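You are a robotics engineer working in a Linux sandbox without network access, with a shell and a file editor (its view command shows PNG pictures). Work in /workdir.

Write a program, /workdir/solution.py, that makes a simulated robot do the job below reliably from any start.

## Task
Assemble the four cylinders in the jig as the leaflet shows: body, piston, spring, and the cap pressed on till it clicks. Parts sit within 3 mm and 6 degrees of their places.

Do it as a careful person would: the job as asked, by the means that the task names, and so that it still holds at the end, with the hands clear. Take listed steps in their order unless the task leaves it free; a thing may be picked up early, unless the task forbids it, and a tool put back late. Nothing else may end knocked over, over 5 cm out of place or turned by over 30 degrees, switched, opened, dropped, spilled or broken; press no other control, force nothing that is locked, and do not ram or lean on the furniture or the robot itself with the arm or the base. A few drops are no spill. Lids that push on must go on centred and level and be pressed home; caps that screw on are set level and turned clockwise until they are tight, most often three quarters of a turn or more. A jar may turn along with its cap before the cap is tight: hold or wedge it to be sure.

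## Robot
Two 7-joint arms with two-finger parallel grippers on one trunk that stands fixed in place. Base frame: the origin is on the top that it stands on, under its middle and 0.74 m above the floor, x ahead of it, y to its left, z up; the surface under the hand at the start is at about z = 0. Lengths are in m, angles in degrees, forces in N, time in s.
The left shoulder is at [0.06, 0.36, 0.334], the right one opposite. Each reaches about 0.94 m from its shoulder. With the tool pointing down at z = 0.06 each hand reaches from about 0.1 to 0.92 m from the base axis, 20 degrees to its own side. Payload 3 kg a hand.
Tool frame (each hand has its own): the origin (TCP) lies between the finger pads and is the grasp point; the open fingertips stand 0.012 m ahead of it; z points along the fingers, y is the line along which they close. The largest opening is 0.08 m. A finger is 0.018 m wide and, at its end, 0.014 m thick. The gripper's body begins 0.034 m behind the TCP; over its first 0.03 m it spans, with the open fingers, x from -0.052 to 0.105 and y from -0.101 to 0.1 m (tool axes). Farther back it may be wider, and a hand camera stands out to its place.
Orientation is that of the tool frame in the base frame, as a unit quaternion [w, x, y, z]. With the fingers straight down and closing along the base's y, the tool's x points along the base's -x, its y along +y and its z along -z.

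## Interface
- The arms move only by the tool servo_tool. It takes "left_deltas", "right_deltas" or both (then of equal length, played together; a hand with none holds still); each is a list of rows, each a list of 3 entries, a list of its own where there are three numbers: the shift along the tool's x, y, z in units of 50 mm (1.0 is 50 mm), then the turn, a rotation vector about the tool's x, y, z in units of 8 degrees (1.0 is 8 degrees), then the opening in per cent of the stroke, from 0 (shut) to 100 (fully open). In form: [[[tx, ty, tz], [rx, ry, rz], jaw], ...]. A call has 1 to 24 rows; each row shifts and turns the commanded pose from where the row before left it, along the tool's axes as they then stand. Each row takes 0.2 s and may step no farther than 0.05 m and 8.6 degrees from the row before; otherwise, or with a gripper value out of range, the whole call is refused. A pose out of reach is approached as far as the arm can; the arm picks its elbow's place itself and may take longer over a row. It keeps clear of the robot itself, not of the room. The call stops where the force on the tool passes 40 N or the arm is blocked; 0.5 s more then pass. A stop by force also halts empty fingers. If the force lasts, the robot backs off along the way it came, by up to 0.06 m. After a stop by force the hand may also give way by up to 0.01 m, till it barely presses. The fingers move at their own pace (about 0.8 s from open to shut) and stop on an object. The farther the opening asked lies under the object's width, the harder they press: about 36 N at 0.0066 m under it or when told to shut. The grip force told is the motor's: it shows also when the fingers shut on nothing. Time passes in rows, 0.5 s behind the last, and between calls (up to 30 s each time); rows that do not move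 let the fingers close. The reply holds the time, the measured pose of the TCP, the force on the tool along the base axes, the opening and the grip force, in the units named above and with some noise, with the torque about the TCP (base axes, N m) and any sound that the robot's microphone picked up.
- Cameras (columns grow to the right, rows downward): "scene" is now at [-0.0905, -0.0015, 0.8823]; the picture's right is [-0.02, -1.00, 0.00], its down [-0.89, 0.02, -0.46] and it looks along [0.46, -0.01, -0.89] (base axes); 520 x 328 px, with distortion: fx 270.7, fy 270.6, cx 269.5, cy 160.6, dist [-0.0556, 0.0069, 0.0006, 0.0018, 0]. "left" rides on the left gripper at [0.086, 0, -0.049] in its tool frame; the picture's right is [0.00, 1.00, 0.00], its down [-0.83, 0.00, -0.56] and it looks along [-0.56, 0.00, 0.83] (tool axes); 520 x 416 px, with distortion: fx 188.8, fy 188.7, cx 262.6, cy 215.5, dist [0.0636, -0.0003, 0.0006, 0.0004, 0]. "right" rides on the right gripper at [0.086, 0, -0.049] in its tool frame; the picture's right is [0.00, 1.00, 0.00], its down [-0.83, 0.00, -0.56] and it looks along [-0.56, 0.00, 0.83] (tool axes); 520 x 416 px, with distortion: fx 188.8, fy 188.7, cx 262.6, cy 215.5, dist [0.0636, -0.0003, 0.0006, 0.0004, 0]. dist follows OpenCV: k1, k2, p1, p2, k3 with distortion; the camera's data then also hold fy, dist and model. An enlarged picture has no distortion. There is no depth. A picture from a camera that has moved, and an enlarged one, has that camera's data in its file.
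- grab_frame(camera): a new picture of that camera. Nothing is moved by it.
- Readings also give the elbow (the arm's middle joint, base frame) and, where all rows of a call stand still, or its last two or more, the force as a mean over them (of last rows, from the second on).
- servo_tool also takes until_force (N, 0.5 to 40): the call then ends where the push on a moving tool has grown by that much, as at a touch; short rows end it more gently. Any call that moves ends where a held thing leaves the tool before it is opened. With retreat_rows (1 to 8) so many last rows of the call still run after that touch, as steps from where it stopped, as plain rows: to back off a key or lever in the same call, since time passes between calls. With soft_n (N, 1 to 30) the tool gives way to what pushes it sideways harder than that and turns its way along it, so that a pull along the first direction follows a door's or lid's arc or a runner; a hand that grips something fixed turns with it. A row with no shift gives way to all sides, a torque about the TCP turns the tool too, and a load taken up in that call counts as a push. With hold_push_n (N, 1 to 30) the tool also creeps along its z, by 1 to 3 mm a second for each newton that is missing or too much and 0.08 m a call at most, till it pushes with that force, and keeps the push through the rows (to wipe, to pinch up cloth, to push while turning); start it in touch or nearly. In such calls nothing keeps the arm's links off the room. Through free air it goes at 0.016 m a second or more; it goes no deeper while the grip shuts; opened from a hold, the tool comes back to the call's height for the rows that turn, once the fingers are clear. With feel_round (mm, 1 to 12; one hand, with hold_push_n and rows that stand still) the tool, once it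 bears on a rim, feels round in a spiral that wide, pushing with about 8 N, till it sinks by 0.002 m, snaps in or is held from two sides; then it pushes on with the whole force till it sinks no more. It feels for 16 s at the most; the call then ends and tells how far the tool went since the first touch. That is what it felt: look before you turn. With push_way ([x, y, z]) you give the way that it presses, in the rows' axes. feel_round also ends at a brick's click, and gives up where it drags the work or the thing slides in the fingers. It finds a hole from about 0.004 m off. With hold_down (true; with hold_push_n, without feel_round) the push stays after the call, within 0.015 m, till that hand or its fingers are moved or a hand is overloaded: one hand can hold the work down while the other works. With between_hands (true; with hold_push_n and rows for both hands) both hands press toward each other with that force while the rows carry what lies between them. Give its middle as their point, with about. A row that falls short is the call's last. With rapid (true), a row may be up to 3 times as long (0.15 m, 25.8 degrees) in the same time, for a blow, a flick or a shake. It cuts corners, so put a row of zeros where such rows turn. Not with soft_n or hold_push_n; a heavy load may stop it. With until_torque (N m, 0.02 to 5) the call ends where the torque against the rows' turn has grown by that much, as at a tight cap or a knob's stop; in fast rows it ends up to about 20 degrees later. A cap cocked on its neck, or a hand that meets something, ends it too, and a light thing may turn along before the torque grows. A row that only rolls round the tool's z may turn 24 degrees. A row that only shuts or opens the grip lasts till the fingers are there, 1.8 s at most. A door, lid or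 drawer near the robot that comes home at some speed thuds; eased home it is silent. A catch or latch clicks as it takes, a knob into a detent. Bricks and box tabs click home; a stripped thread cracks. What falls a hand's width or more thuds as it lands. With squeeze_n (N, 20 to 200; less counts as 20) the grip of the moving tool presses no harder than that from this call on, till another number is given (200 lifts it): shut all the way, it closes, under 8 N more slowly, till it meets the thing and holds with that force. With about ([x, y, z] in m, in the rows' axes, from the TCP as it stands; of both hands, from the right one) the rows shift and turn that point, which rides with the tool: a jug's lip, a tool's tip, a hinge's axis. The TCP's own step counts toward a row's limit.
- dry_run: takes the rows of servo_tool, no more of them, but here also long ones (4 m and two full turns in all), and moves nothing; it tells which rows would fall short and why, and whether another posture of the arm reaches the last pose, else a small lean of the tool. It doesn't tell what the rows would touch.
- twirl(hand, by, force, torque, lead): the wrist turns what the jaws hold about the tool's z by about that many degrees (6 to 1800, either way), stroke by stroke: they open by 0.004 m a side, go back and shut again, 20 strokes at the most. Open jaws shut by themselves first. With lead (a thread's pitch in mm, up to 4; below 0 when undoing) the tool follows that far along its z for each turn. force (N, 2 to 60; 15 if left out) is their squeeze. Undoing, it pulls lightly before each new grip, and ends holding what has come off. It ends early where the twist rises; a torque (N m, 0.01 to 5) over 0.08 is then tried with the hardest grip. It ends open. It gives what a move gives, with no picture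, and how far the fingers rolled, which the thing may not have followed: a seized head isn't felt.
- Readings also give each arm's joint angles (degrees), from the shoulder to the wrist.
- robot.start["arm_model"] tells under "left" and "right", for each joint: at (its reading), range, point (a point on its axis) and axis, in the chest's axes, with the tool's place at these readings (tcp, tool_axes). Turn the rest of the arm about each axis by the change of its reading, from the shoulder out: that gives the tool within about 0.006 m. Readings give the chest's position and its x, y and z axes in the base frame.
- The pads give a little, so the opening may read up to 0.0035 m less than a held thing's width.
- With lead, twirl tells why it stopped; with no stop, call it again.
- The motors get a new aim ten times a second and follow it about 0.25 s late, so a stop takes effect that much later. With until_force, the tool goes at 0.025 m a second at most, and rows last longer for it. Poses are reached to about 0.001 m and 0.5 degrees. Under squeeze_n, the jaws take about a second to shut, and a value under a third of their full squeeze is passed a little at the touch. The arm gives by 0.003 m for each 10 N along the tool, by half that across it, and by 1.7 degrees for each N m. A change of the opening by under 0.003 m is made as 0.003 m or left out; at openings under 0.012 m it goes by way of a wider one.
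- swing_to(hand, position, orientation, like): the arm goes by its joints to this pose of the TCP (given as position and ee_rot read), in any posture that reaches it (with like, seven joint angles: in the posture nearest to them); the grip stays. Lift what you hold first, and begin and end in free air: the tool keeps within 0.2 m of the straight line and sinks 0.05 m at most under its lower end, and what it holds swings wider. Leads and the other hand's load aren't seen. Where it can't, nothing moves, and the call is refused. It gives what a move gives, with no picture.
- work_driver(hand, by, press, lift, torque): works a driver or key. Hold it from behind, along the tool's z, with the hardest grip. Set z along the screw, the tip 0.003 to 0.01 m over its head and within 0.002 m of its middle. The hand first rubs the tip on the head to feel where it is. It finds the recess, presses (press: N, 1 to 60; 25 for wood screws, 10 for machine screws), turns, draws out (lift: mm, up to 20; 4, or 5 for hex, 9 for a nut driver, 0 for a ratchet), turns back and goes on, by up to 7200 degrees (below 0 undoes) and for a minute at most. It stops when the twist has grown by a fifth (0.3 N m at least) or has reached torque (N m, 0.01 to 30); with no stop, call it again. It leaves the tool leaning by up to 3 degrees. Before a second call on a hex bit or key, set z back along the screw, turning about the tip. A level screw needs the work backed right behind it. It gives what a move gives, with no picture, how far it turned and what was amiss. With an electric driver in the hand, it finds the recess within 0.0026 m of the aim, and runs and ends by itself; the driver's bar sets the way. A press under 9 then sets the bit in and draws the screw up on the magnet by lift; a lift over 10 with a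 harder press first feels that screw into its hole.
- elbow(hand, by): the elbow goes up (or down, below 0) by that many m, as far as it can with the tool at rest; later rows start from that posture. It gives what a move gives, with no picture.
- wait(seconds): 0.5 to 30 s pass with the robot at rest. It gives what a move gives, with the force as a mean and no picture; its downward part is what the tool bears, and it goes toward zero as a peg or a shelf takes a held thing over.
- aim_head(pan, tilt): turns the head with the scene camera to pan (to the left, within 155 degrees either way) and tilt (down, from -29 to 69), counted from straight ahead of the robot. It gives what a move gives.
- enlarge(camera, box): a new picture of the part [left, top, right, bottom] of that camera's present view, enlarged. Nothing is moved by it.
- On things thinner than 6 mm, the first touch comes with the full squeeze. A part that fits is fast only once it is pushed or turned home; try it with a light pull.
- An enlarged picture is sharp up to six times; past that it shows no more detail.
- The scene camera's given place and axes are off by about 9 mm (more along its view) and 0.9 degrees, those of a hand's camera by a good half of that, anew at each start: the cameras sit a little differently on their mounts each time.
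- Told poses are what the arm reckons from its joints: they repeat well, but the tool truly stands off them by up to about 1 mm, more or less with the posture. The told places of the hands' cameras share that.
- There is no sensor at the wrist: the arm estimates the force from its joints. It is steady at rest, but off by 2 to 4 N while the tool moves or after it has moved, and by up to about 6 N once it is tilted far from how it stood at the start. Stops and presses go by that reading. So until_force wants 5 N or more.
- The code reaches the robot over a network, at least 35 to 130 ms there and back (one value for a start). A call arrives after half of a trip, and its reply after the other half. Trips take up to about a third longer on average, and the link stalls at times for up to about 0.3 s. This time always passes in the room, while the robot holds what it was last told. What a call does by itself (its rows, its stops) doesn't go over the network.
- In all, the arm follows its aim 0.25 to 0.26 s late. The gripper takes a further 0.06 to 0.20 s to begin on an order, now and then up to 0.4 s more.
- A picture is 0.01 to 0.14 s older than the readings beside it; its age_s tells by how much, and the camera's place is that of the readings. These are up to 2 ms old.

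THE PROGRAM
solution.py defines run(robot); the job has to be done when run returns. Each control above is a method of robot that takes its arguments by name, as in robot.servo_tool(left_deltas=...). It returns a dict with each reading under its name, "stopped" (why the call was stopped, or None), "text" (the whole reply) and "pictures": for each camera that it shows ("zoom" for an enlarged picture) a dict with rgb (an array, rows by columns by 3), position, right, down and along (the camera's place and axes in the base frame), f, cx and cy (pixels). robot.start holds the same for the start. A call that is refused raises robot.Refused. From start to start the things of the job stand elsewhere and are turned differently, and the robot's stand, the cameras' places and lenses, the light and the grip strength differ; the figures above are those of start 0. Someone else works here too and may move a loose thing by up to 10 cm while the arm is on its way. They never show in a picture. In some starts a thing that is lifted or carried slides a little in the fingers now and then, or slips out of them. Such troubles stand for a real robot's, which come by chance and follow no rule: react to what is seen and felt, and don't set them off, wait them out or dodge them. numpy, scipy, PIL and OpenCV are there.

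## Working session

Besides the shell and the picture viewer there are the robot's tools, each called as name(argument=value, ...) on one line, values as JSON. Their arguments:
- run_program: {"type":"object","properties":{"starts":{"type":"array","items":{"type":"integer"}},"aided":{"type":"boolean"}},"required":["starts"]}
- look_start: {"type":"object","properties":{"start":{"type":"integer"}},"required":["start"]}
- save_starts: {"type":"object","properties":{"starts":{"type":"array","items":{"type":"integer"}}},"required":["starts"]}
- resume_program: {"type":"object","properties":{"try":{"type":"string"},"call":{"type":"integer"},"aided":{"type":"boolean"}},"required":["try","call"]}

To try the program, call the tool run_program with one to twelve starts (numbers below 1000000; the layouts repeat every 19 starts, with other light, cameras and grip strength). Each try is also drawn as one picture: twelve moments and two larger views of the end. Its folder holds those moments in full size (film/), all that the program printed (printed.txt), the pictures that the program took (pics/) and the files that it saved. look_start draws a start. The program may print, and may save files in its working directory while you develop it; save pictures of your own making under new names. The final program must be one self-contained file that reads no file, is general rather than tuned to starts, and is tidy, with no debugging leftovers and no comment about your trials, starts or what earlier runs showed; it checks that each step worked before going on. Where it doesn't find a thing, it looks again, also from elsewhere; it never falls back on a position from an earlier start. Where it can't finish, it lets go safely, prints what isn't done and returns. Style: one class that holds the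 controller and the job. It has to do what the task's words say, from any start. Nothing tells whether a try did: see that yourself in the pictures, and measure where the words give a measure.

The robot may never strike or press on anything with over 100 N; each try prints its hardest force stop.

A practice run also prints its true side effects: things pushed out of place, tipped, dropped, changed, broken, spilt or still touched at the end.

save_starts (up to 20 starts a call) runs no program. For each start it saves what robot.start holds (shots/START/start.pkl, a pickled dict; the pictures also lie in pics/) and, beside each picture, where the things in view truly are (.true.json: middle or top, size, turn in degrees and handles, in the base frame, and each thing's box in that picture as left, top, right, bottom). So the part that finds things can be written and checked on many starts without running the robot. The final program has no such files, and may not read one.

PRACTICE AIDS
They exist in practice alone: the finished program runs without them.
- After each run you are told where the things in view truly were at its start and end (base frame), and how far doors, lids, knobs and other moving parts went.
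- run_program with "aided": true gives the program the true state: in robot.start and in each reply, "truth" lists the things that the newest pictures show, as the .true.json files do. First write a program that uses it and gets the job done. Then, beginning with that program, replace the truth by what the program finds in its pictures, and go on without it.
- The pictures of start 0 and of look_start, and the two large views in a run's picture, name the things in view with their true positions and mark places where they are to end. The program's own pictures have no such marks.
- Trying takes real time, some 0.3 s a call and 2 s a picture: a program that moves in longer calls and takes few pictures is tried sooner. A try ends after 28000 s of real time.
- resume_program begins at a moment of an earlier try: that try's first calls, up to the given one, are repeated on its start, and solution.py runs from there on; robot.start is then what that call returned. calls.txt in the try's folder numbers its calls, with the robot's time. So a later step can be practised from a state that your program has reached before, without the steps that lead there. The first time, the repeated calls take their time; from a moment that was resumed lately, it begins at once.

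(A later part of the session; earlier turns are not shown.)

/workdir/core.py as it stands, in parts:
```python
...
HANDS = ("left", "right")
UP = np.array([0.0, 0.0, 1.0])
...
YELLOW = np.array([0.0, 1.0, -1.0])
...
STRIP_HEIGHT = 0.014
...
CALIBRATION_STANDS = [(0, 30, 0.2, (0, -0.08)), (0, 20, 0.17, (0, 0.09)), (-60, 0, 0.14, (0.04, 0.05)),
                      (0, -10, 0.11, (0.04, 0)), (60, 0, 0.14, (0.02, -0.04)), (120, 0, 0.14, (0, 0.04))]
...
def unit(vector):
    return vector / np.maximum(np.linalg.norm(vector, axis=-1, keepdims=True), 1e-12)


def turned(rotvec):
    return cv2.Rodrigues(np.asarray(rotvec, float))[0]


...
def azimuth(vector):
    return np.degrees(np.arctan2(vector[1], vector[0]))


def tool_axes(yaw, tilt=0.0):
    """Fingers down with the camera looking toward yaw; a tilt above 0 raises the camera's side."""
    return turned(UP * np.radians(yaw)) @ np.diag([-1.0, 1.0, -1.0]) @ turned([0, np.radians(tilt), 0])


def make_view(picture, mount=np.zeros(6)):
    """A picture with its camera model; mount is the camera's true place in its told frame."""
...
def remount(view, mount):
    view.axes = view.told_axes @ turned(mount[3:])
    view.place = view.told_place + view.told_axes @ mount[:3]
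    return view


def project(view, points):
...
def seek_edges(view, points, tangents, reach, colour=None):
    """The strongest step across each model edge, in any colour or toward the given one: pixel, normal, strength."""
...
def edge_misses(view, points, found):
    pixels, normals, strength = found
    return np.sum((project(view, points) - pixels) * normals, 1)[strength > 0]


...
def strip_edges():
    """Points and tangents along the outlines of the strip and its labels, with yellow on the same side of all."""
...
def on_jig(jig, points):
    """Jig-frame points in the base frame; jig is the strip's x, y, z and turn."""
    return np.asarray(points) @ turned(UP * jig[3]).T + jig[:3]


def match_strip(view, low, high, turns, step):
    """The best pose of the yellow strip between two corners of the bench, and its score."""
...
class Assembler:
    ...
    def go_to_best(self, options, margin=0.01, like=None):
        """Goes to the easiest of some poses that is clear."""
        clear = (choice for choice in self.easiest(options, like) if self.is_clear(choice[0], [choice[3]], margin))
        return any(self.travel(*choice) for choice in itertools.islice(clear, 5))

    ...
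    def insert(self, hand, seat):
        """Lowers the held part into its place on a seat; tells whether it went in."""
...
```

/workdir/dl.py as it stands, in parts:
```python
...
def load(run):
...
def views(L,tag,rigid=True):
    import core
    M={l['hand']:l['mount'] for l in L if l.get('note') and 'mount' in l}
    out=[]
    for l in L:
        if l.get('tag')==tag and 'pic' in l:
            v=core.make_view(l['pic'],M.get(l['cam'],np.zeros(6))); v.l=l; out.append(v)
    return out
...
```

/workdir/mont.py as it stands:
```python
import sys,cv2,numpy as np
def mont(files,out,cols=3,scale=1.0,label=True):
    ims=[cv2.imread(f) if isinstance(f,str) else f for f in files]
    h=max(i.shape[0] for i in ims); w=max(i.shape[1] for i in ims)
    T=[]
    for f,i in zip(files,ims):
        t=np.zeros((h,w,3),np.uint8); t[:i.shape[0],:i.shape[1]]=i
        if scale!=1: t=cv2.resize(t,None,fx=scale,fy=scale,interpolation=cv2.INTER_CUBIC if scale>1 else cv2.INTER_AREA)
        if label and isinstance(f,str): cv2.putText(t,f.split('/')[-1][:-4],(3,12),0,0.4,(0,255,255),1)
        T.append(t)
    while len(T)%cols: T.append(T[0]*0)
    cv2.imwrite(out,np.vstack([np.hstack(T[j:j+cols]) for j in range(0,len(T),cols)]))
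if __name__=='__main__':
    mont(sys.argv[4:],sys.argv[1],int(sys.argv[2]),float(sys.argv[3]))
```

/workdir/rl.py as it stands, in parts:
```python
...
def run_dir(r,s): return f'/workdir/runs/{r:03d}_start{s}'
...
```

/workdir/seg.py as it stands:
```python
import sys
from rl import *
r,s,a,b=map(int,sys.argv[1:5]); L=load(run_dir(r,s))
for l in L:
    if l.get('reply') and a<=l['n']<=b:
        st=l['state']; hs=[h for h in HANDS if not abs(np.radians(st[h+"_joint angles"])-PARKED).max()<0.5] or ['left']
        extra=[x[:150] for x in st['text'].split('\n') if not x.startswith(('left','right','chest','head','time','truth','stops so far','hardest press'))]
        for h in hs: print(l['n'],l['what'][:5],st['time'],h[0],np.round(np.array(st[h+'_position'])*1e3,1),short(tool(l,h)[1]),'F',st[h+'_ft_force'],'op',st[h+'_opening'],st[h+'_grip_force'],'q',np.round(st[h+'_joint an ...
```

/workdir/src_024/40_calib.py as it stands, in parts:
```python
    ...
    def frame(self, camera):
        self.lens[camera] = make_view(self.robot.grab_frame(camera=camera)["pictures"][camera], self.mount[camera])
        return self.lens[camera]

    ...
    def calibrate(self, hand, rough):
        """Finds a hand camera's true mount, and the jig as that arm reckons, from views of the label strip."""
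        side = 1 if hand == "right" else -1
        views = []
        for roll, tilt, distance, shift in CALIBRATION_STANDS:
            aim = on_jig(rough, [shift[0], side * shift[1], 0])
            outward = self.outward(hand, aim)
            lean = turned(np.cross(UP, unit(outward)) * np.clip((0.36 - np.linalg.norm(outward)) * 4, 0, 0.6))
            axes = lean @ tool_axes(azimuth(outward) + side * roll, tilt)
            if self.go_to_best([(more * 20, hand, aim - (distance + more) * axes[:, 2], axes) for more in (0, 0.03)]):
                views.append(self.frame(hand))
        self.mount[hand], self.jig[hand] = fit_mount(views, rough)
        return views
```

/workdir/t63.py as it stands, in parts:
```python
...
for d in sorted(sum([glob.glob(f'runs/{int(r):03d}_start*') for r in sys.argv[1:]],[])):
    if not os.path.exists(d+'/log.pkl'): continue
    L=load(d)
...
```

```bash
cd /workdir && cat src/16_find.py; cat dev/trace.py dev/log.py rl.py t68.py build.sh tr.sh
```

```text
def colour_at(views, points, things=()):
    """The name of the colour that the views show at these points."""
    colours = [np.zeros((1, 3))]
    for view in views:
        pixels = project(view, points)
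        shown = in_picture(view, pixels) & ~is_hidden(things, points, view.place)
        colours.append(sample(smoothed(view), pixels[None])[0][shown] / np.median(view.rgb @ GREY))
    red, green, blue = colour = np.median(np.vstack(colours), 0)
    if red > 1.5 * max(green, blue):
        return "red"
    if blue > 1.45 * red:
        return "blue"
    return "black" if colour @ GREY < 0.78 else "silver"


def colour_of(views, thing):
    """The colour of a part's face, or of its side if it lies."""
    corners = shape_of(thing.section)[0]
    radius, height = thing.face if stands(thing) else corners[np.argmax(corners[:, 0])] + [0, 0.002]
    return colour_at(views, thing.place + height * thing.axis + radius * spokes(thing.axis, UP, 48), [thing])


def ring_map(grey, step):
    """How much each cell is the middle of a bright, glittering ring of wire: a standing spring from above."""
    def blurred(image, by):
        return cv2.GaussianBlur(image, (0, 0), by / step)

    glitter = np.log(blurred(abs(blurred(grey, 0.00025) - blurred(grey, 0.0007)), 0.0004) + 0.01) / 2
    cues, scores = blurred(np.dstack([grey, glitter]), 0.0005), 0
    for way in spokes(UP, heading(0), 16)[:, :2]:
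        inside, wire, outside = (np.roll(cues, np.rint(way * radius / step).astype(int), (0, 1))
                                 for radius in (0.0032, 0.0062, 0.0092))
        scores = scores + np.tanh(np.maximum(np.minimum(wire - inside, 2 * (wire - outside)) / 0.3, -0.3))
    return scores.mean(2) / 16


def coil_map(grey, step, axis):
    """How much each cell is the middle of a short run of coils: a spring that lies along this axis."""
    grey = grey - cv2.GaussianBlur(grey, (0, 0), 0.00125 / step)
    phase = np.tensordot(axis[:2], np.indices(grey.shape), 1) * step * 2 * np.pi / COIL_PITCH
    wave = np.hypot(*(cv2.GaussianBlur(np.float32(grey * part(phase)), (0, 0), 0.0015 / step) for part in (np.cos, np.sin)))
    wave /= wave + 0.02
    around = level_grid((-0.016, -0.016), (0.016 + step / 2,) * 2, 0, step)
    along, across = abs(around @ axis), abs(around @ np.cross(UP, axis))
    inside, beside = np.uint8((along < 0.0045) & (across < 0.003)), np.float32((along < 0.005) & (abs(across - 0.013) < 0.002))
    return cv2.erode(wave, inside) - cv2.filter2D(wave, -1, beside / beside.sum())


def fit_coils(view, spring):
    """How evenly a lying spring is striped, and the spring turned square to its stripes."""
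    around = level_grid((-0.007,) * 2, (0.0071,) * 2, 0, 0.00025)
    grey = np.log(sample(view.rgb, project(view, middle_of(spring) + UP * 0.005 + around)).min(2) + 15)
    ripple, weights = grey - ndimage.gaussian_filter(grey, 5), np.maximum(1 - np.sum((around / 0.007) ** 2, 2) ** 2, 0)
    ways = spokes(UP, heading(0), 180)[:90]
    waves = abs(np.tensordot(weights * ripple, np.exp(2j * np.pi * around @ ways.T / COIL_PITCH), 2))
    evenness = waves.max() / np.sqrt(weights.sum() * np.sum(weights * ripple ** 2) / 2 + 1e-9)
    return float(evenness), moved([spring], 0, UP * np.radians(azimuth(ways[np.argmax(waves)]) - COIL_SLANT - azimuth(spring.axis)))[0]


def spring_maps(view, springs, reach, step):
    """Like match_map, for springs, whose wire shows no clean outline."""
    shifts = level_grid((-reach - 0.016,) * 2, (reach + 0.016,) * 2, 0, step)
    pixels = project(view, middle_of(springs[0]) + UP * 0.0035 + shifts)
    grey = np.log(sample(view.rgb, pixels).min(2) + 15)
    maps = np.array([ring_map(grey, step) if stands(spring) else coil_map(grey, step, spring.axis) for spring in springs])
    inner = slice(int(0.016 / step), -int(0.016 / step))
    return shifts[inner, inner], (maps * in_picture(view, pixels, 16))[:, inner, inner]


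def sightings(view, things, reach, step):
    """Where a view seems to show a part in one of these poses, shifted by up to reach: (score, part), best first."""
    is_spring = things[0].name == "spring"
    shifts, maps = spring_maps(view, things, reach, step / 2) if is_spring else match_map(view, things, reach, step)
    best, seen = maps.max(0), []
    for row, column in np.argwhere((best == ndimage.maximum_filter(best, 25 if is_spring else 15)) & (best > 0.3)):
        near = np.s_[max(row - 8, 0):row + 9, max(column - 8, 0):column + 9]
        weights = np.maximum(best[near] - 0.8 * best[row, column], 0)
        shift = np.tensordot(weights, shifts[near], 2) / weights.sum()
        score, thing = float(best[row, column]), moved([things[np.argmax(maps[:, row, column])]], shift)[0]
        if is_spring and not stands(thing):
            evenness, thing = fit_coils(view, thing)
            score = np.sqrt(score * evenness)
        seen.append((score, thing))
    return sorted(seen, key=lambda sighting: -sighting[0])


def poses_of(name, spot, tilt):
    """A part over a spot at one tilt, turned every way that looks different."""
    yaws = range(0, 180 if name == "spring" else 360, 15) if tilt % 180 else [0]
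    return [resting(name, spot, tilt, yaw) for yaw in yaws]


def free_ways(thing):
    """The shifts, and for a part that lies the turn, that are open to it."""
    return np.vstack([np.eye(6)[:3]] + [np.r_[0, 0, 0, UP / 0.02]] * int(abs(thing.axis[2]) < 0.7))


def gap(first, second):
    return np.linalg.norm((middle_of(first) - middle_of(second))[:2])


def with_things(heights, things):
    heights = heights.copy()
    for points in map(skin_of, things):
        np.maximum.at(heights, map_cells(points), points[:, 2])
    return with_slopes(heights)


def find_parts(tiles, name, tilt, is_open):
    """The parts of one kind, at one tilt, that overlapping views from above show: (score, part), best first."""
    floors = (0.003, CHUTE_FLOOR) if "body" in name else (0.003,)
    seen = [(score, thing, tile) for tile in tiles for floor in floors
            for score, thing in sightings(tile, poses_of(name, tile.spot + UP * floor, tilt), tile.reach, 0.001) if is_open(thing)]
    seen.sort(key=lambda sighting: -sighting[0])
    found = []
    for _ in range(25):
        if not seen:
            break
        score, thing, first = seen[0]
        seen = [other for other in seen if gap(other[1], thing) > 0.012]
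        if name != "spring":
            views = [tile for tile in tiles if in_picture(tile, project(tile, thing.place), 20)]
            views = sorted(views, key=lambda tile: np.linalg.norm(tile.place - thing.place))[:4] or [first]
            thing, = refine(views, [thing], free_ways(thing), (0.001, 0.0005))
            score = scorer(views, [thing], 0.0005)().mean() * (colour_of(views, thing) == thing.colour)
        if score > SEARCH_SCORE and lowest(thing) > -0.004 and all(gap(thing, other) > 0.012 for _, other in found):
            found.append((score, thing))
    return sorted(found, key=lambda sighting: -sighting[0])


def fit_spring(view, spring, reach):
    """A spring where a close view shows it, standing or lying, or None."""
    floor = np.append(middle_of(spring)[:2], lowest(spring))
    seen = [sighting for tilt in (0, 90) for sighting in sightings(view, poses_of("spring", floor, tilt), reach, 0.0005)]
    score, spring = max(seen, key=lambda sighting: sighting[0], default=(0, None))
    return [spring] if score > CLOSE_SCORE else None


def fit_rigid(view, things, reach):
    """Things that stand on each other where a close view shows them, or None."""
    first = things[0]
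    guesses = [first] if stands(first) else [moved([first], 0, UP * turn)[0] for turn in np.radians(np.arange(-30, 31, 6))]
    for _, seen in sightings(view, guesses, reach, 0.0005)[:1]:
        things = refine([view], [seen] + moved(things, seen.place - first.place)[1:], np.delete(free_ways(first), 2, 0))
        if scorer([view], things, 0.0004)()[0] > 0.4:
            return things
    return None


def fit_held(view, thing, tcp, across):
    """A held part where a view shows it, or None. It slides down easily; any other shift has to show plainly."""
    def score(things):
        return scorer([view], things, 0.0004)()[0]

    ahead, pitch = np.cross(across, UP), across / 0.02
    ways = np.array([[*across, 0, 0, 0], [*UP, 0, 0, 0], [*ahead, 0, 0, 0], [*np.cross(pitch, middle_of(thing) - tcp), *pitch]])
    if thing.name == "spring":
        best = refine([view], [thing], ways[:1])
    else:
        best = max((refine([view], moved([thing], -UP * slide), ways[:2]) for slide in (0, 0.003, 0.006)), key=score)
        free = max((refine([view], moved([thing], shift), ways) for shift in 0.004 * np.array([0 * UP, -UP, ahead, -ahead])), key=score)
        best = free if score(free) > score(best) + 0.08 else best
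    return best[0] if score(best) > 0.35 else None


def presence(view, thing, below):
    """How well a view shows a part where it belongs, in or on those below it; of a spring the top coil counts."""
    view.screens = below
    shown = make_thing("coil", thing.place + UP * 0.0133) if thing.name == "spring" else thing
    shown, = refine([view], [shown], np.eye(6)[:2], (0.001, 0.0004))
    return scorer([view], [shown], 0.0004)()[0] * (thing.name != "cap" or colour_of([view], shown) == thing.colour)


NAMES={'black cylinder body':'black body','red cylinder body':'red body','silver cylinder body':'silver body','small silver piston':'silver piston','large black piston':'black piston','return spring':'spring','blue end cap':'cap'}
def short(x):
    if isinstance(x, SimpleNamespace) and hasattr(x, 'section'):
        return f"<{x.name} {np.round(x.place*1e3,1).tolist()} ax{np.round(x.axis,2).tolist()}>"
    if isinstance(x, np.ndarray) and x.shape == (3, 3):
        return f"R(yaw {azimuth(np.cross(x[:,1],UP)):.0f} tilt {np.degrees(np.arcsin(x[2,0])):.0f})"
    if isinstance(x, np.ndarray) and x.shape == (7,): return 'q' + str(np.round(np.degrees(x)).astype(int).tolist())
    if isinstance(x, np.ndarray) and x.shape == (3,): return str(np.round(x * 1e3, 1).tolist())
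    if isinstance(x, (list, tuple)): return '[' + (', '.join(map(short, x)) if len(x) < 6 else f'{len(x)} items') + ']'
    if isinstance(x, float): return f'{x:.4f}'
    return str(x)[:30]


def run(robot):
    R = Logged(robot); a = Assembler(R); depth = [0]
    def plain(x):
        if isinstance(x, SimpleNamespace): return x if hasattr(x, 'section') else None
        if isinstance(x, (list, tuple)): return [plain(y) for y in x] if len(x) < 20 else None
        return x if isinstance(x, (str, float, int, bool, np.ndarray, np.bool_)) else None
    def vs_truth(th):
        c = [t for t in R.truth if NAMES.get(t['name']) == th.name]
        if not c: return ''
        t = min(c, key=lambda t: np.linalg.norm(t['centre'] - middle_of(th)))
        return f" | off truth {np.round((middle_of(th) - t['centre']) * 1e3, 1).tolist()} tilt {t['tilt']}"
    def wrap(name, quiet=False):
        f = getattr(a, name)
        def g(*args, **kw):
            tag, n0 = R.tag, R.n; R.tag = name; depth[0] += 1; t0 = time.process_time()
            given = copy.deepcopy(plain(list(args))); text = short(list(args)) if name not in ('plan_grasp', 'calibrate') else ''
            before = copy.deepcopy(a.held)
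            try: out = f(*args, **kw)
            finally: depth[0] -= 1; R.tag = tag
            more = ''
            if name == 'measure' and out: more = vs_truth(out[0])
            if name in ('line_up', 'grip', 'pick'):
                h = out if name == 'pick' else args[0] if name == 'line_up' else args[1]
                more = f" held {short(a.held[h])} holds {a.holds(h)}" + (vs_truth(carried(a.held[h], *a.pose(h))) if a.held[h] and name == 'line_up' else '')
                if name == 'line_up': text = ''; more += f" was {short(before[h])} shift {short(out - a.seats[args[1]].place)}"
            if name == 'lower': text = ''; more = f" F={a.state[args[0] + '_ft_force']}"
            if name in ('add_part', 'press'): more = f" stacks {[len(s) for s in a.stacks]} clicked {sorted(a.clicked)}"
            if name in ('search_near', 'search_all'): more = ' ' + ' '.join(short(t) for t in a.parts if name == 'search_all' or t.name == args[1])
            if name == 'calibrate': R.note(hand=args[0], mount=a.mount[args[0]], jig=a.jig[args[0]])
            if name == 'survey':
                R.note(bench=a.bench.astype(np.float16), parts=a.parts); print('wanted', [w[0] for w in a.wanted], 'missing', {n: a.missing(n) for n in PARTS if a.missing(n)})
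            R.note(call=name, n0=n0, args=given, out=plain(out), held=before, stacks=copy.deepcopy(a.stacks), seats=copy.deepcopy(a.seats), parts=copy.deepcopy(a.parts))
            if not quiet or not out:
                print('  ' * depth[0] + f"#{n0}-{R.n} t={R.last['time']:.0f} cpu{time.process_time() - t0:.1f} {name}{text} -> {short(out) if name != 'calibrate' else len(out)}{more}", flush=True)
            if name in EVENTS and (name != 'measure' or not out) or name == 'insert' and not out:
                events.append(f"{name}@{n0}")
            return out
        setattr(a, name, g)
    events = []; EVENTS = 'search_near search_all measure put_down withdraw'.split()
    for name in 'survey calibrate search_near search_all measure plan_grasp lower pick grip line_up put_down insert leave_on press add_part withdraw'.split(): wrap(name)
    for name in 'travel look_down come_over scan'.split(): wrap(name, True)
    out = open('trace.txt', 'w'); real = sys.stdout; sys.stdout = out
    try:
        a.work()
    except Exception:
        traceback.print_exc(file=out); traceback.print_exc(file=real)
    finally:
        sys.stdout = real; out.close()
    print(*[l for l in open('trace.txt') if l.startswith(('Not done', 'Stopped', 'While'))], end='')
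    print('stacks', [len(s) for s in a.stacks], 'pressed', sorted(a.pressed), 'calls', R.n, 'pics', R.pics, 'time', R.last['time'], 'bumps', sum(map(len, a.bumps.values())), *events)


import copy, pickle, sys, time, traceback
np.set_printoptions(precision=4, suppress=True, linewidth=200)


class Logged:
    def __init__(self, robot):
        self._r = robot; self.start = robot.start; self.Refused = robot.Refused
        self.tag = ''; self.last = robot.start; self.n = 0; self.truth = []; self.out = open('log.pkl', 'wb'); self.verbose = False
        self.t0 = time.time(); self.pics = 0

    def note(self, **kw):
        pickle.dump(dict(note=True, n=self.n, **kw), self.out); self.out.flush()

    def __getattr__(self, name):
        def call(**kw):
            self.n += 1
            try:
                r = getattr(self._r, name)(**kw)
            except self.Refused as e:
                print(f'  #{self.n} {name} REFUSED {e}'); raise
            if name == 'dry_run':
                return r
            if r.get('truth') is not None and r.get('pictures'):
                self.truth = r['truth']
            if 'left_position' in r:
                self.last = r
                pickle.dump(dict(reply=True, n=self.n, what=name, state={a: b for a, b in r.items() if a not in ('pictures', 'arm_model', 'truth')}), self.out)
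                extra = [l for l in r['text'].split('\n') if not l.startswith(('left', 'right', 'chest', 'head', 'time', 'truth', 'stops so far', 'hardest press'))]
                h = kw.get('hand') or ('left' if 'left_deltas' in kw else 'right')
                if r['stopped'] or extra or self.verbose:
                    print(f'  #{self.n} {name} t={r["time"]} {h} p={r[h+"_position"]} F={r[h+"_ft_force"]} op={r[h+"_opening"]}/{r[h+"_grip_force"]} q={np.round(r[h+"_joint angles"])} stop={str(r["stopped"])[:70]} {[e[:200] for e in extra if not e.startswith("stopped in row")]}')
            for k, p in (r.get('pictures') or {}).items():
                self.pics += 1
                p = dict(p); p['rgb'] = cv2.imencode('.png', np.asarray(p['rgb']))[1]
                pickle.dump(dict(n=self.n, tag=self.tag, cam=kw.get('camera'), box=kw.get('box'), pic=p, truth=r.get('truth'),
                                 state={a: b for a, b in self.last.items() if a not in ('pictures', 'text', 'arm_model', 'truth')}), self.out)
                self.out.flush()
            return r
        return call
from t12 import *
import core,glob,os
exec(open('/workdir/dev/trace.py').read().split('def run')[0])
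def run_dir(r,s): return f'/workdir/runs/{r:03d}_start{s}'
def calls(L,name): return [l for l in L if l.get('call')==name]
def pics(L,c,tag=None):
    M={l['hand']:l['mount'] for l in L if l.get('note') and 'mount' in l}; out=[]
    for l in L:
        if 'pic' in l and c['n0']<l['n']<=c['n'] and (tag is None or l['tag']==tag):
            v=make_view(l['pic'],M.get(l['cam'],np.zeros(6))); v.l=l; out.append(v)
    return out
def tool(l,h):
    w,x,y,z=l['state'][h+'_ee_rot']; return np.array(l['state'][h+'_position']),Rotation.from_quat([x,y,z,w]).as_matrix()
def draw(v,things,s=1):
    im=bgr(v,s); p,_=outline(things,v.place)
    for u in project(v,p): cv2.circle(im,tuple(np.int32(np.rint(((u+0.5)*s-0.5)*16))),8,(0,0,255),-1,cv2.LINE_AA,4)
    return im
def nearest(l,th):
    c=[t for t in l['truth'] or [] if NAMES.get(t['name'])==th.name]
    return min(c,key=lambda t:np.linalg.norm(t['centre']-middle_of(th))) if c else None
class Fake:
    class Refused(Exception): pass
    def __init__(s,k): s.start=pickle.load(open(f'/workdir/shots/{k%19}/start.pkl','rb'))
def rebuild(L,n,s=0):
    "an Assembler as it was after robot call n"
    a=Assembler(Fake(s))
    for l in L:
        if l['n']>n: break
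        if l.get('reply'): a.state=l['state']
        if 'mount' in l: a.mount[l['hand']]=l['mount']; a.jig[l['hand']]=l['jig']
        if 'bench' in l: a.bench=np.float32(l['bench'])
        if 'call' in l: a.parts,a.stacks,a.seats=l['parts'],l['stacks'],l['seats']
    a.update_map(); return a
from rl import *
from mont import mont
r,s=map(int,sys.argv[1:3]); L=load(run_dir(r,s))
P=[l for l in L if 'pic' in l and l['tag']=='calibrate' and l['cam']==sys.argv[3]]
ims=[]
for l in P:
    im=bgr(make_view(l['pic'])); cv2.putText(im,f"{l['n']} age {l['pic'].get('age_s')}",(3,14),0,0.5,(0,255,255),1); ims.append(im)
mont(ims,'v/a.png',3,0.85)
#!/bin/bash
cd /workdir; cat src/*.py > core.py
if [ -n "$1" ]; then cat core.py dev/log.py dev/$1.py > solution.py; else cp core.py solution.py; fi
python3 -m py_compile solution.py
#!/bin/bash
# tr.sh run start from to
grep -v " plan\| lower\|leave_on\|servo_tool.*changed by" /workdir/runs/$(printf %03d $1)_start$2/trace.txt | awk -v a=$3 -v b=$4 '{match($0,/#[0-9]+/); n=substr($0,RSTART+1,RLENGTH-1)+0; if(n>=a&&n<=b)print}' | grep -v " pick\|line_up" | sed 's/cpu[0-9.]* //; s/ax\[0.0, 0.0, 1.0\]/UP/g; s/, q\[[^]]*\]//' | cut -c1-${5:-230}
```

```bash
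cd /workdir && cat > t69.py <<'EOF'
from rl import *
from mont import mont
r,s=map(int,sys.argv[1:3]); h=sys.argv[3]; L=load(run_dir(r,s))
sc=[l for l in L if 'pic' in l and l['cam']=='scene'][-1]
score, rough = match_strip(make_view(sc['pic']), (0.1, -0.5), (0.6, 0.5), np.radians(np.arange(-30, 31, 3)), 0.003)
print('rough',score,rough, [ (l['hand'],l['jig']) for l in L if 'mount' in l])
P=[l for l in L if 'pic' in l and l['tag']=='calibrate' and l['cam']==h]
points, tangents = strip_edges()
on_label = (abs(points[:, 0]) < 0.007) & (abs(points[:, 1]) < 0.12)
def seek(view, jig, reach, colour, used):
    pixels, normals, strength = seek_edges(view, on_jig(jig, points), tangents @ turned(UP * jig[3]).T, reach, colour)
    return pixels, normals, strength * used * (strength > 0.25 * np.percentile(strength, 80))
ims=[]
for l in P:
    view=make_view(l['pic'])
    turns = rough[3] + np.radians(np.arange(-6, 7, 2))
    score, jig = match_strip(view, rough[:2] - 0.05, rough[:2] + 0.05, turns, 0.0015)
    j0=jig.copy()
    for reach in (10, 5, 2):
        found = seek(view, jig, reach, YELLOW, True)
        jig = least_squares(lambda pose: edge_misses(view, on_jig(pose, points), found), jig, loss="soft_l1", x_scale=0.001).x
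    f=seek(view, jig, 1.5, None, on_label)
    m=edge_misses(view,on_jig(jig,points),f)
    print(l['n'],round(score,3),j0,jig,len(m),np.percentile(abs(m),80).round(2))
    im=bgr(view,2)
    for u in project(view,on_jig(jig,points)): cv2.circle(im,tuple(np.int32(np.rint(((u+0.5)*2-0.5)*16))),12,(0,0,255),-1,cv2.LINE_AA,4)
    ims.append(im)
mont(ims,'v/a.png',3,0.55)
EOF
python3 t69.py 25 29 right
```

```text
rough 0.24853045 [0.263 0.092 0.014 0.   ] [('left', array([0.2622, 0.0798, 0.014 , 0.0001]))]
68 0.393 [0.259 0.076 0.014 0.   ] [0.2594 0.0766 0.0228 0.0115] 144 1.28
74 0.353 [0.2605 0.1405 0.014  0.    ] [0.2601 0.1435 0.0235 0.0136] 106 0.47
80 0.489 [0.256 0.076 0.014 0.   ] [0.2547 0.0777 0.0216 0.0135] 144 0.39
82 0.398 [0.2575 0.0745 0.014  0.    ] [0.2572 0.0719 0.0189 0.0111] 107 0.49
84 0.399 [0.262  0.0745 0.014  0.    ] [0.2644 0.0731 0.0203 0.01  ] 144 0.49
86 0.442 [0.265  0.0775 0.014  0.    ] [0.2681 0.0799 0.0204 0.0132] 144 0.37
```

```bash
cd /workdir && cp -r src src_025 && python3 - <<'EOF'
p='src/15_fit.py'
open(p,'w').write('''

def strip_seen(views, rough):
    """The views that show the label strip, each with the edges of the labels found in it.

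    A strip that is partly out of a picture can be taken for one a seat farther on, so the views vote first.
    """
    points, tangents = strip_edges()
    on_label = (abs(points[:, 0]) < 0.007) & (abs(points[:, 1]) < 0.12)

    def match(view, around, reach):
        return match_strip(view, around[:2] - reach, around[:2] + reach, around[3] + np.radians(np.arange(-6, 7, 2)), 0.0015)

    def seek(view, jig, reach, colour, used):
        pixels, normals, strength = seek_edges(view, on_jig(jig, points), tangents @ turned(UP * jig[3]).T, reach, colour)
        return pixels, normals, strength * used * (strength > 0.25 * np.percentile(strength, 80))

    usual, seen = np.median([match(remount(view, np.zeros(6)), rough, 0.05)[1] for view in views] + [rough], 0), []
    for view in views:
        score, jig = match(view, usual, 0.025)
        if score > 0.1:
            for reach in (10, 5, 2):
                found = seek(view, jig, reach, YELLOW, True)
                jig = least_squares(lambda pose: edge_misses(view, on_jig(pose, points), found), jig, loss="soft_l1", x_scale=0.001).x
            seen.append((view, seek(view, jig, 1.5, None, on_label)))
    return [(view, found) for view, found in seen if np.count_nonzero(found[2]) > 30]


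def fit_mount(views, rough):
    """A camera's true mount and the jig's pose on which at least four views of the label strip agree, or None."""
    points, seen = strip_edges()[0], strip_seen(views, rough)

    def misses(values):
        edges = on_jig(np.insert(values[6:], 2, STRIP_HEIGHT), points)
        return [edge_misses(remount(view, values[:6]), edges, found) for view, found in seen]

    while len(seen) >= 4:
        values = least_squares(lambda values: np.concatenate(misses(values)), np.r_[np.zeros(6), rough[[0, 1, 3]]],
                               loss="soft_l1", f_scale=0.5, x_scale=0.001).x
        spreads = [np.percentile(abs(miss), 80) for miss in misses(values)]
        if max(spreads) < 2:
            return values[:6], np.insert(values[6:], 2, STRIP_HEIGHT)
        del seen[np.argmax(spreads)]
    return None
''')
EOF
./build.sh trace; ls runs | tr '\n' ' ' | cut -c1-2500
cat > t70.py <<'EOF'
from rl import *
import time
for d in sorted(sum([glob.glob(f'runs/{int(r):03d}_start*[0-9]') for r in sys.argv[1:]],[])):
    if not os.path.exists(d+'/log.pkl'): continue
    L=load(d); sc=[l for l in L if 'pic' in l and l['cam']=='scene']
    if not sc: continue
    score, rough = match_strip(make_view(sc[0]['pic']), (0.1, -0.5), (0.6, 0.5), np.radians(np.arange(-30, 31, 3)), 0.003)
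    for h in HANDS:
        V=[make_view(l['pic']) for l in L if 'pic' in l and l['tag']=='calibrate' and l['cam']==h]
        if not V: continue
        t=time.time(); f=fit_mount(V,rough); t=time.time()-t
        old=[l for l in L if 'mount' in l and l['hand']==h]
        seen=strip_seen(V,rough); e=on_jig(f[1],strip_edges()[0])
        sp=[round(float(np.percentile(abs(edge_misses(remount(v,f[0]),e,fo)),80)),2) for v,fo in seen]
        print(d[5:],h,len(V),sp,'rough off',np.round((rough-f[1])[[0,1,3]]*1e3),'vs old',np.round(abs(old[0]['mount']-f[0]).max()*1e3,2) if old else None,round(t,1),flush=True)
EOF
python3 t70.py 25 24
```

```text
002_start1 003_start0 004_start0 005_start0 006_start0 007_start0 008_start0 009_start0 010_start0 010_start2 011_start0 011_start1 011_start2 011_start3 012_start1 012_start9 013_start0 013_start1 013_start2 013_start3 013_start4 013_start5 013_start6 013_start7 013_start8 013_start9 014_start10 014_start11 014_start12 014_start13 014_start14 014_start15 014_start16 014_start17 014_start18 015_start0 016_start0 016_start2 016_start3 016_start7 017_start7 018_start7 019_start0 020_start0 020_start2 020_start5 020_start8 021_start1 021_start2 021_start5 021_start8 022_start11 022_start15 022_start18 022_start4 022_start6 022_start9 023_start0 023_start10 023_start3 023_start4 023_start6 023_start7 024_start12 024_start13 024_start14 024_start16 024_start17 024_start2 024_start6 024_start8 025_start20 025_start21 025_start24 025_start25 025_start27 025_start29 025_start34 025_start37 
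024_start12 left 6 [0.27, 0.49, 0.27, 0.23, 0.24, 0.3] rough off [22. 16. -0.] vs old 0.0 0.5
024_start12 right 6 [0.44, 0.35, 0.5, 0.38, 0.47, 0.49] rough off [22. 17. -0.] vs old 0.0 0.4
024_start13 left 6 [0.41, 0.78, 0.29, 0.38, 0.35, 0.39] rough off [-4. -2.  4.] vs old 0.0 0.5
024_start13 right 6 [0.51, 0.43, 0.37, 0.38, 0.47, 0.33] rough off [-6. -3.  2.] vs old 0.1 0.4
024_start14 left 6 [0.41, 0.51, 0.27, 0.3, 0.29, 0.31] rough off [-5.  5.  2.] vs old 0.0 0.4
024_start14 right 6 [0.72, 0.55, 0.46, 0.46, 0.53, 0.39] rough off [-5.  6.  1.] vs old 0.0 0.4
024_start16 left 6 [0.51, 0.59, 0.27, 0.32, 0.27, 0.35] rough off [  1. -17.   3.] vs old 0.0 0.5
024_start16 right 6 [0.78, 0.38, 0.38, 0.45, 0.51, 0.39] rough off [  0. -16.   2.] vs old 0.0 0.5
024_start17 left 6 [0.21, 0.24, 0.26, 0.18, 0.21, 0.25] rough off [ 1.  4. -2.] vs old 0.0 0.5
024_start17 right 6 [0.27, 0.23, 0.34, 0.24, 0.28, 0.29] rough off [ 0.  5. -1.] vs old 0.0 0.5
024_start2 left 5 [0.48, 0.24, 0.25, 0.31, 0.28] rough off [-4. 15. -2.] vs old 0.14 0.4
024_start2 right 5 [0.53, 0.44, 0.36, 0.43, 0.42] rough off [-5. 14. -1.] vs old 0.04 0.4
024_start6 left 6 [0.38, 0.29, 0.34, 0.25, 0.35, 0.37] rough off [-11.   0.   4.] vs old 0.0 0.4
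024_start6 right 6 [0.48, 0.38, 0.49, 0.43, 0.65, 0.39] rough off [-10.  -0.  -1.] vs old 0.0 0.4
024_start8 left 6 [0.53, 0.66, 0.57, 0.25, 0.28, 0.32] rough off [-17.   5.   1.] vs old 0.0 0.4
024_start8 right 6 [0.92, 0.37, 0.34, 0.39, 0.48, 0.38] rough off [-18.   5.  -2.] vs old 0.0 0.5
025_start20 left 6 [0.28, 0.35, 0.23, 0.17, 0.3, 0.27] rough off [ 8.  8. -1.] vs old 0.0 0.4
025_start20 right 6 [0.73, 0.63, 0.5, 0.5, 0.59, 0.49] rough off [ 6.  9. -1.] vs old 0.0 0.4
025_start21 left 5 [0.44, 0.23, 0.23, 0.27, 0.31] rough off [-8.  2. -2.] vs old 0.0 0.5
025_start21 right 5 [0.48, 0.4, 0.32, 0.39, 0.43] rough off [-8.  2.  0.] vs old 0.08 0.4
025_start24 left 6 [0.63, 0.94, 0.34, 0.37, 0.49, 0.42] rough off [ 5. 10.  1.] vs old 0.0 0.5
025_start24 right 6 [0.54, 0.44, 0.53, 0.4, 0.54, 0.44] rough off [ 5. 10.  3.] vs old 0.0 0.5
025_start25 left 6 [0.42, 0.48, 0.38, 0.43, 0.45, 0.46] rough off [ 2. -6.  1.] vs old 0.04 0.4
025_start25 right 6 [0.31, 0.21, 0.31, 0.32, 0.29, 0.28] rough off [ 1. -6. -1.] vs old 0.0 0.5
025_start27 left 6 [0.52, 1.0, 0.49, 0.78, 0.64, 0.54] rough off [-2.  0.  2.] vs old 0.0 0.4
025_start27 right 6 [0.68, 0.49, 0.4, 0.41, 0.56, 0.35] rough off [-1. -0.  2.] vs old 0.0 0.4
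025_start29 left 6 [0.37, 0.29, 0.35, 0.23, 0.3, 0.32] rough off [ 1. 12. -0.] vs old 0.0 0.5
025_start29 right 6 [0.94, 0.63, 0.45, 0.49, 0.67, 0.44] rough off [ 2. 13. -2.] vs old None 0.5
025_start37 left 6 [0.71, 0.93, 0.3, 0.37, 0.38, 0.33] rough off [-11.   5.  -1.] vs old 0.0 0.5
025_start37 right 6 [0.33, 0.26, 0.34, 0.36, 0.34, 0.31] rough off [-12.   3.   2.] vs old 0.11 0.5
```

```bash
cd /workdir && python3 - <<'EOF'
p='src/40_calib.py'; s=open(p).read()
a=s.index("        side = 1 if hand == \"right\" else -1\n        views = []")
s=s[:a]+'''        side, views = 1 if hand == "right" else -1, []
        for farther in (0, 0.04, 0.08):
            for roll, tilt, distance, shift in CALIBRATION_STANDS:
                aim = on_jig(rough, [shift[0], side * shift[1], 0])
                outward = self.outward(hand, aim)
                lean = turned(np.cross(UP, unit(outward)) * np.clip((0.36 - np.linalg.norm(outward)) * 4, 0, 0.6))
                axes = lean @ tool_axes(azimuth(outward) + side * roll, tilt)
                if self.go_to_best([(more * 20, hand, aim - (distance + farther + more) * axes[:, 2], axes) for more in (0, 0.03)]):
                    views.append(self.frame(hand))
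            fit = fit_mount(views, rough)
            if fit is not None:
                self.mount[hand], self.jig[hand] = fit
                return [remount(view, self.mount[hand]) for view in views]
        raise RuntimeError(f"the {hand} hand's camera could not be calibrated on the jig's label strip")
'''
open(p,'w').write(s)
EOF
./tr.sh 25 20 296 345 260 | head -60; python3 seg.py 25 20 305 330 | cut -c1-200
```

```text
    #297-300 t=437 measure[left, [<red body [298.0, 114.1, 14.0] UP>, <black piston [298.0, 114.1, 17.0] UP>], 0.0060, 134.9845] -> [<red body [297.6, 114.4, 14.0] UP>, <black piston [297.6, 114.4, 17.0] UP>] | off truth [-0.4, 0.4, -0.5] tilt 0
  #297-307 t=450 insert[left, 1] -> True
    #310-314 t=464 measure[left, [<spring [143.8, -227.3, 7.0] ax[-0.47, 0.88, 0.0]>], 0.0180, -76.9989] -> [<spring [141.0, -226.9, 7.0] ax[-0.5, 0.87, 0.0]>] | off truth [1.5, 0.2, 0.0] tilt 90
    #314-322 t=482 grip[<spring [141.0, -226.9, 7.0] ax[-0.5, 0.87, 0.0]>, left, [136.7, -217.9, 16.4], R(yaw 105 tilt 42)] -> None held <spring [1.8, -1.9, 14.0] ax[-0.72, 0.27, -0.64]> holds True
  #324 swing_to REFUSED it found no way there; nothing moved
        #322-324 t=487 withdraw[left] -> None
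  #326 swing_to REFUSED it found no way there; nothing moved
  #328 swing_to REFUSED it found no way there; nothing moved
        #326-328 t=490 withdraw[left] -> None
  #330 swing_to REFUSED it found no way there; nothing moved
      #322-330 t=491 travel[left, [180.0, 0.0, 36.1], R(yaw 120 tilt -22)] -> False
    #322-330 t=491 come_over[left, [180.0, 0.0, 16.1], R(yaw 120 tilt -22)] -> False
  #332 swing_to REFUSED it found no way there; nothing moved
  #334 swing_to REFUSED it found no way there; nothing moved
  #336 swing_to REFUSED it found no way there; nothing moved
        #334-336 t=495 withdraw[left] -> None
  #338 swing_to REFUSED it found no way there; nothing moved
        #336-338 t=496 withdraw[left] -> None
      #330-338 t=496 travel[left, [180.0, 0.0, 36.1], R(yaw 120 tilt -22)] -> False
    #330-338 t=496 come_over[left, [180.0, 0.0, 16.1], R(yaw 120 tilt -22)] -> False
  #340 swing_to REFUSED it found no way there; nothing moved
        #338-340 t=498 withdraw[left] -> None
  #342 swing_to REFUSED it found no way there; nothing moved
        #340-342 t=500 withdraw[left] -> None
  #344 swing_to REFUSED it found no way there; nothing moved
        #342-344 t=501 withdraw[left] -> None
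        #344-346 t=502 withdraw[left] -> None
      #338-346 t=502 travel[left, [180.0, 0.0, 36.1], R(yaw 120 tilt -22)] -> False
    #338-346 t=502 come_over[left, [180.0, 0.0, 16.1], R(yaw 120 tilt -22)] -> False
305 servo 444.6 l [297.5 114.2  90.7] R(yaw 135 tilt -10) F [-0.4, -0.7, 1.2] op 0.0132 28.1 q [  49    1   -3  160    1   28 -180]
306 servo 445.7 l [298.6 113.6  78. ] R(yaw 135 tilt -10) F [-0.1, -0.3, 1.1] op 0.0132 27.9 q [  49    4   -3  160    1   26 -180]
307 servo 450.1 l [298.1 113.4  55.4] R(yaw 135 tilt -10) F [-1.3, -0.6, 0.9] op 0.0132 28.0 q [  48    9   -2  159    2   22 -181]
308 servo 451.4 l [298.3 113.3  54.9] R(yaw 135 tilt -10) F [-0.9, -0.2, -1.1] op 0.0252 0.0 q [  48    9   -2  159    2   22 -181]
309 servo 452.8 l [298.1 114.1  95. ] R(yaw 135 tilt -10) F [-0.1, 0.6, -0.9] op 0.0252 0.0 q [  48    1   -2  160    1   29 -180]
311 servo 455.5 l [297.5 114.3 150.2] R(yaw 135 tilt -10) F [-1.4, 0.7, -1.2] op 0.0252 0.1 q [  48  -10   -2  160    0   40 -179]
312 swing 462.5 l [ 213.1 -190.7  150.2] R(yaw 23 tilt 8) F [0.4, -0.3, 0.2] op 0.0252 0.2 q [ 72  19   1 123  12  38  86]
313 servo 463.9 l [ 212.9 -190.3  106. ] R(yaw 23 tilt 8) F [0.0, -0.6, 0.1] op 0.0252 0.0 q [ 72  24   2 123  13  33  85]
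315 servo 466.1 l [ 212.6 -190.2  106.1] R(yaw 23 tilt 8) F [-0.4, 0.5, 0.1] op 0.0282 0.1 q [ 71  24   2 123  14  33  84]
316 servo 467.4 l [ 233.1 -167.1  150.5] R(yaw 23 tilt 8) F [-0.9, -1.7, 0.3] op 0.0282 0.0 q [ 69  16   1 126  13  38  83]
317 swing 472.1 l [ 172.4 -125.4  150.2] R(yaw 105 tilt 42) F [-0.2, -2.3, 0.6] op 0.0282 0.1 q [  33   13   40  137 -157   10  -31]
318 servo 473.8 l [ 133.7 -206.7   49.2] R(yaw 105 tilt 42) F [1.0, -1.9, 1.6] op 0.0282 0.1 q [  47   37   32  123 -146   23  -46]
319 servo 475.2 l [ 133.6 -205.5   29.8] R(yaw 105 tilt 42) F [1.5, -2.1, 0.8] op 0.0282 0.0 q [  47   40   31  122 -148   24  -45]
320 servo 478.8 l [ 137.1 -216.9   16.2] R(yaw 105 tilt 42) F [0.0, -1.0, 2.6] op 0.0282 0.0 q [  47   43   31  119 -149   24  -46]
321 servo 480.7 l [ 136.9 -217.3   16.7] R(yaw 105 tilt 42) F [0.5, -1.7, 1.1] op 0.0125 25.5 q [  48   43   31  119 -149   24  -46]
322 servo 482.3 l [ 132.8 -201.    48.9] R(yaw 105 tilt 42) F [1.3, -3.1, 0.0] op 0.0125 25.4 q [  46   37   32  124 -147   23  -45]
323 servo 487.1 l [217.  -13.8 360.8] R(yaw 105 tilt 42) F [-0.1, -1.6, 0.0] op 0.0125 25.3 q [ -65   66  126  163  -76   40 -139]
325 servo 488.4 l [217.1 -14.1 360.9] R(yaw 105 tilt 42) F [-0.1, -1.6, -0.3] op 0.0125 25.2 q [ -65   66  126  163  -76   40 -139]
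327 servo 489.5 l [218.1 -14.2 400.5] R(yaw 105 tilt 42) F [-0.5, -1.3, 0.2] op 0.0125 24.9 q [ -63   68  131  159  -69   46 -142]
329 servo 490.8 l [218.  -14.2 400.7] R(yaw 105 tilt 42) F [-0.5, -1.2, 0.4] op 0.0125 25.2 q [ -63   68  131  159  -69   46 -142]
```

```bash
cd /workdir && cat kinsim.py; cat runs/025_start34/trace.txt | cut -c1-330 | head; python3 seg.py 25 34 0 20 | cut -c1-200
```

```text
# offline planning test: kinematics only, vision stubbed with the truth
from rl import *
import core, copy
LAY=pickle.load(open('cache/layouts.pkl','rb'))
class Kin(Fake):
    def bind(s,a):
        s.a=a; s.q={h:PARKED.copy() for h in HANDS}; s.op={h:0.08 for h in HANDS}; s.n=0; s.bad=[]; s.minroom=1; s.swings=0; s.maxq4=0; s.snap=False
    def reply(s,text=''):
        r={'stopped':None,'text':text}
        for h in HANDS:
            p,R=s.a.chain(h,s.q[h])[:2]; x,y,z,w=Rotation.from_matrix(R).as_quat()
            r.update({h+'_position':p,h+'_ee_rot':[w,x,y,z],h+'_joint angles':np.degrees(s.q[h]),h+'_opening':s.op[h],h+'_ft_force':[0,0,25 if s.snap else 0]})
        return r
    def servo_tool(s,**kw):
        s.n+=1; h='left' if 'left_deltas' in kw else 'right'; p,R=s.a.chain(h,s.q[h])[:2]; text=''
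        for sh,tu,jaw in kw[h+'_deltas']:
            assert np.linalg.norm(sh)<=1.0001 and np.linalg.norm(tu)*8<=8.6
            p=p+R@np.array(sh)*0.05; R=R@turned(np.radians(np.array(tu)*8))
            q=s.a.solve(h,p,R,s.q[h])
            if q is None or s.a.overrun(h,q,0).any(): s.bad.append('reach'); return s.reply('out of reach')
            s.q[h]=q; s.maxq4=max(s.maxq4,np.degrees(q[3]))
            s.op[h]=jaw*0.0008 if jaw else (s.a.held[h].width-0.001 if s.a.held[h] else 0)
        s.snap=abs(s.op[h]-PRESS_OPENING)<1e-4 and p[2]<0.06
        return s.reply('heard: snap' if s.snap else '')
    def swing_to(s,hand,position,orientation,like):
        s.n+=1; s.swings+=1; w,x,y,z=orientation
        s.q[hand]=s.a.solve(hand,np.array(position),Rotation.from_quat([x,y,z,w]).as_matrix(),np.radians(like)); return s.reply()
class Blind(Assembler):
    def measure(self,hand,things,reach,yaw,like=None):
        ok=self.look_down(hand,middle_of(things[0]),0.16,yaw,like)
        if not ok: self.ev.append('nolook:'+short(things[0])); return None
        lens=self.lens_at(hand,*self.pose(hand)); d=lens.place-middle_of(things[0]); sl=np.linalg.norm(d[:2])/d[2]
        if sl>0.1: self.ev.append(f'slant{sl:.1f}:{things[0].name}')
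        self.saved=things[0]; return things
    def line_up(self,hand,seat): return self.seats[seat].place
    def enlarge(self,*a): return None
    def search_near(self,hand,name,point): self.ev.append('search:'+name); self.parts.append(self.picked)
    def pick(self,thing,seat): self.picked=thing; return super().pick(thing,seat)
    def put_down(self,hand):
        n=self.held[hand].name; super().put_down(hand); self.ev.append('down:'+n+short(self.parts[-1].place)+('' if stands(self.parts[-1]) else 'LYING'))
    def withdraw(self,hand): self.ev.append('withdraw'); super().withdraw(hand)
    def lower(self,hand,place,axes,stretch):
        self.log.append((hand[0],round(np.degrees(np.arcsin(axes[2,0]))),round(float(self.strain(hand,self.joints(hand))),1))); return super().lower(hand,place,axes,stretch)
core.presence=lambda *a:1
def test(s,shift=(0,0)):
    J,bench,T=LAY[s]; R=Kin(s); a=Blind(R); R.bind(a); a.state=R.reply(); a.ev=[]; a.log=[]; d=np.r_[shift,0]
    jig=J['left']+np.r_[d,0]; a.jig={h:jig for h in HANDS}
    b=np.where(bench>1,0,bench); a.bench=fenced(np.roll(b,np.rint(np.array(shift)/MAP_CELL).astype(int),(0,1)),jig)
    a.parts=[resting(NAMES[t['name']],d+np.array(t['centre'][:2]+[t['foot_top_z'][0] if t['tilt']<45 else t['centre'][2]-0.007]),t['tilt']*(t['tilt']>45),t['yaw']+90) for t in T]
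    for th in a.parts:
        if th.name=='spring': th.place+=UP*(a.floor_at(middle_of(th))-lowest(th))
    for label,colour in zip(label_middles(),('black','red','silver','black')):
        a.wanted.append([colour+' body','silver piston' if colour=='black' else 'black piston','spring','cap']); a.stacks.append([]); a.seats.append(make_thing('seat',on_jig(jig,label+[SEAT_BEHIND_STRIP,0,0])))
    a.bench=with_stock(a.bench,a.parts+a.seats); a.update_map(); t0=time.time()
    try: a.assemble()
    except RuntimeError as e: a.ev.append('STOP '+str(e))
    a.finish()
    print(s,shift,[len(x) for x in a.stacks],len(a.pressed),'calls',R.n,'swings',R.swings,'q4 %.0f'%R.maxq4,'maxstrain',max(l[2] for l in a.log),'tilts',sorted(l[1] for l in a.log if l[1]),R.bad,*a.ev,'%.0fs'%(time.time()-t0),flush=True)
    return a
if __name__=='__main__':
    shift=tuple(map(float,sys.argv[1].split(',')))
    for s in map(int,sys.argv[2:]): test(s,shift)
  #2 servo_tool t=5.5 right p=[0.4029, -0.275, 0.5801] F=[-1.2, 0.1, 1.8] op=0.0799/0.0 q=[ 33. -34. -12. 114.  -7.  99.  21.] stop=stopped in row 12 (right hand): the arm was blocked; the commanded pos ['the right forearm leant on something, up to 25 N']
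  #3 servo_tool t=7.4 right p=[0.4438, -0.2042, 0.4911] F=[-2.2, -1.5, 0.5] op=0.0799/0.0 q=[ 34. -26.  -9. 122.  -4.  84.  26.] stop=None ['the right forearm leant on something, up to 14 N']
  #1-3 t=7 cpu0.0 travel[right, [355.3, -359.9, 686.5], R(yaw -0 tilt 0), q[0, -32, 0, 95, 0, 117, 0]] -> False
Stopped: the right arm could not be raised out of the way.
Not done: no cylinder is assembled.
1 servo 2.6 r [531.5 -47.9 295. ] R(yaw 0 tilt -0) F [-0.1, -0.4, 0.2] op 0.0799 0.2 q [ 40   5  -7 118   1  57  33]
2 servo 5.5 r [ 402.9 -275.   580.1] R(yaw 0 tilt -0) F [-1.2, 0.1, 1.8] op 0.0799 0.0 q [ 33 -34 -12 114  -7  99  21] the right forearm leant on something, up to 25 N stopped in row 12 (right hand): 
3 servo 7.4 r [ 443.8 -204.2  491.1] R(yaw 0 tilt -0) F [-2.2, -1.5, 0.5] op 0.0799 0.0 q [ 34 -26  -9 122  -4  84  26] the right forearm leant on something, up to 14 N
4 servo 8.4 r [ 443.9 -205.7  492.3] R(yaw 0 tilt -0) F [-2.7, -0.5, -0.7] op 0.0799 0.0 q [ 34 -27  -9 122  -4  84  26]
5 swing 10.2 l [355.3 359.5 685.9] R(yaw 0 tilt 0) F [-1.3, 0.9, 0.4] op 0.0799 0.0 q [-11 -32   6  95   3 117  -4]
6 servo 11.5 l [355.3 359.5 685.9] R(yaw 0 tilt 0) F [-1.1, 1.0, 0.2] op 0.0799 0.0 q [-11 -32   6  95   3 117  -4]
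```

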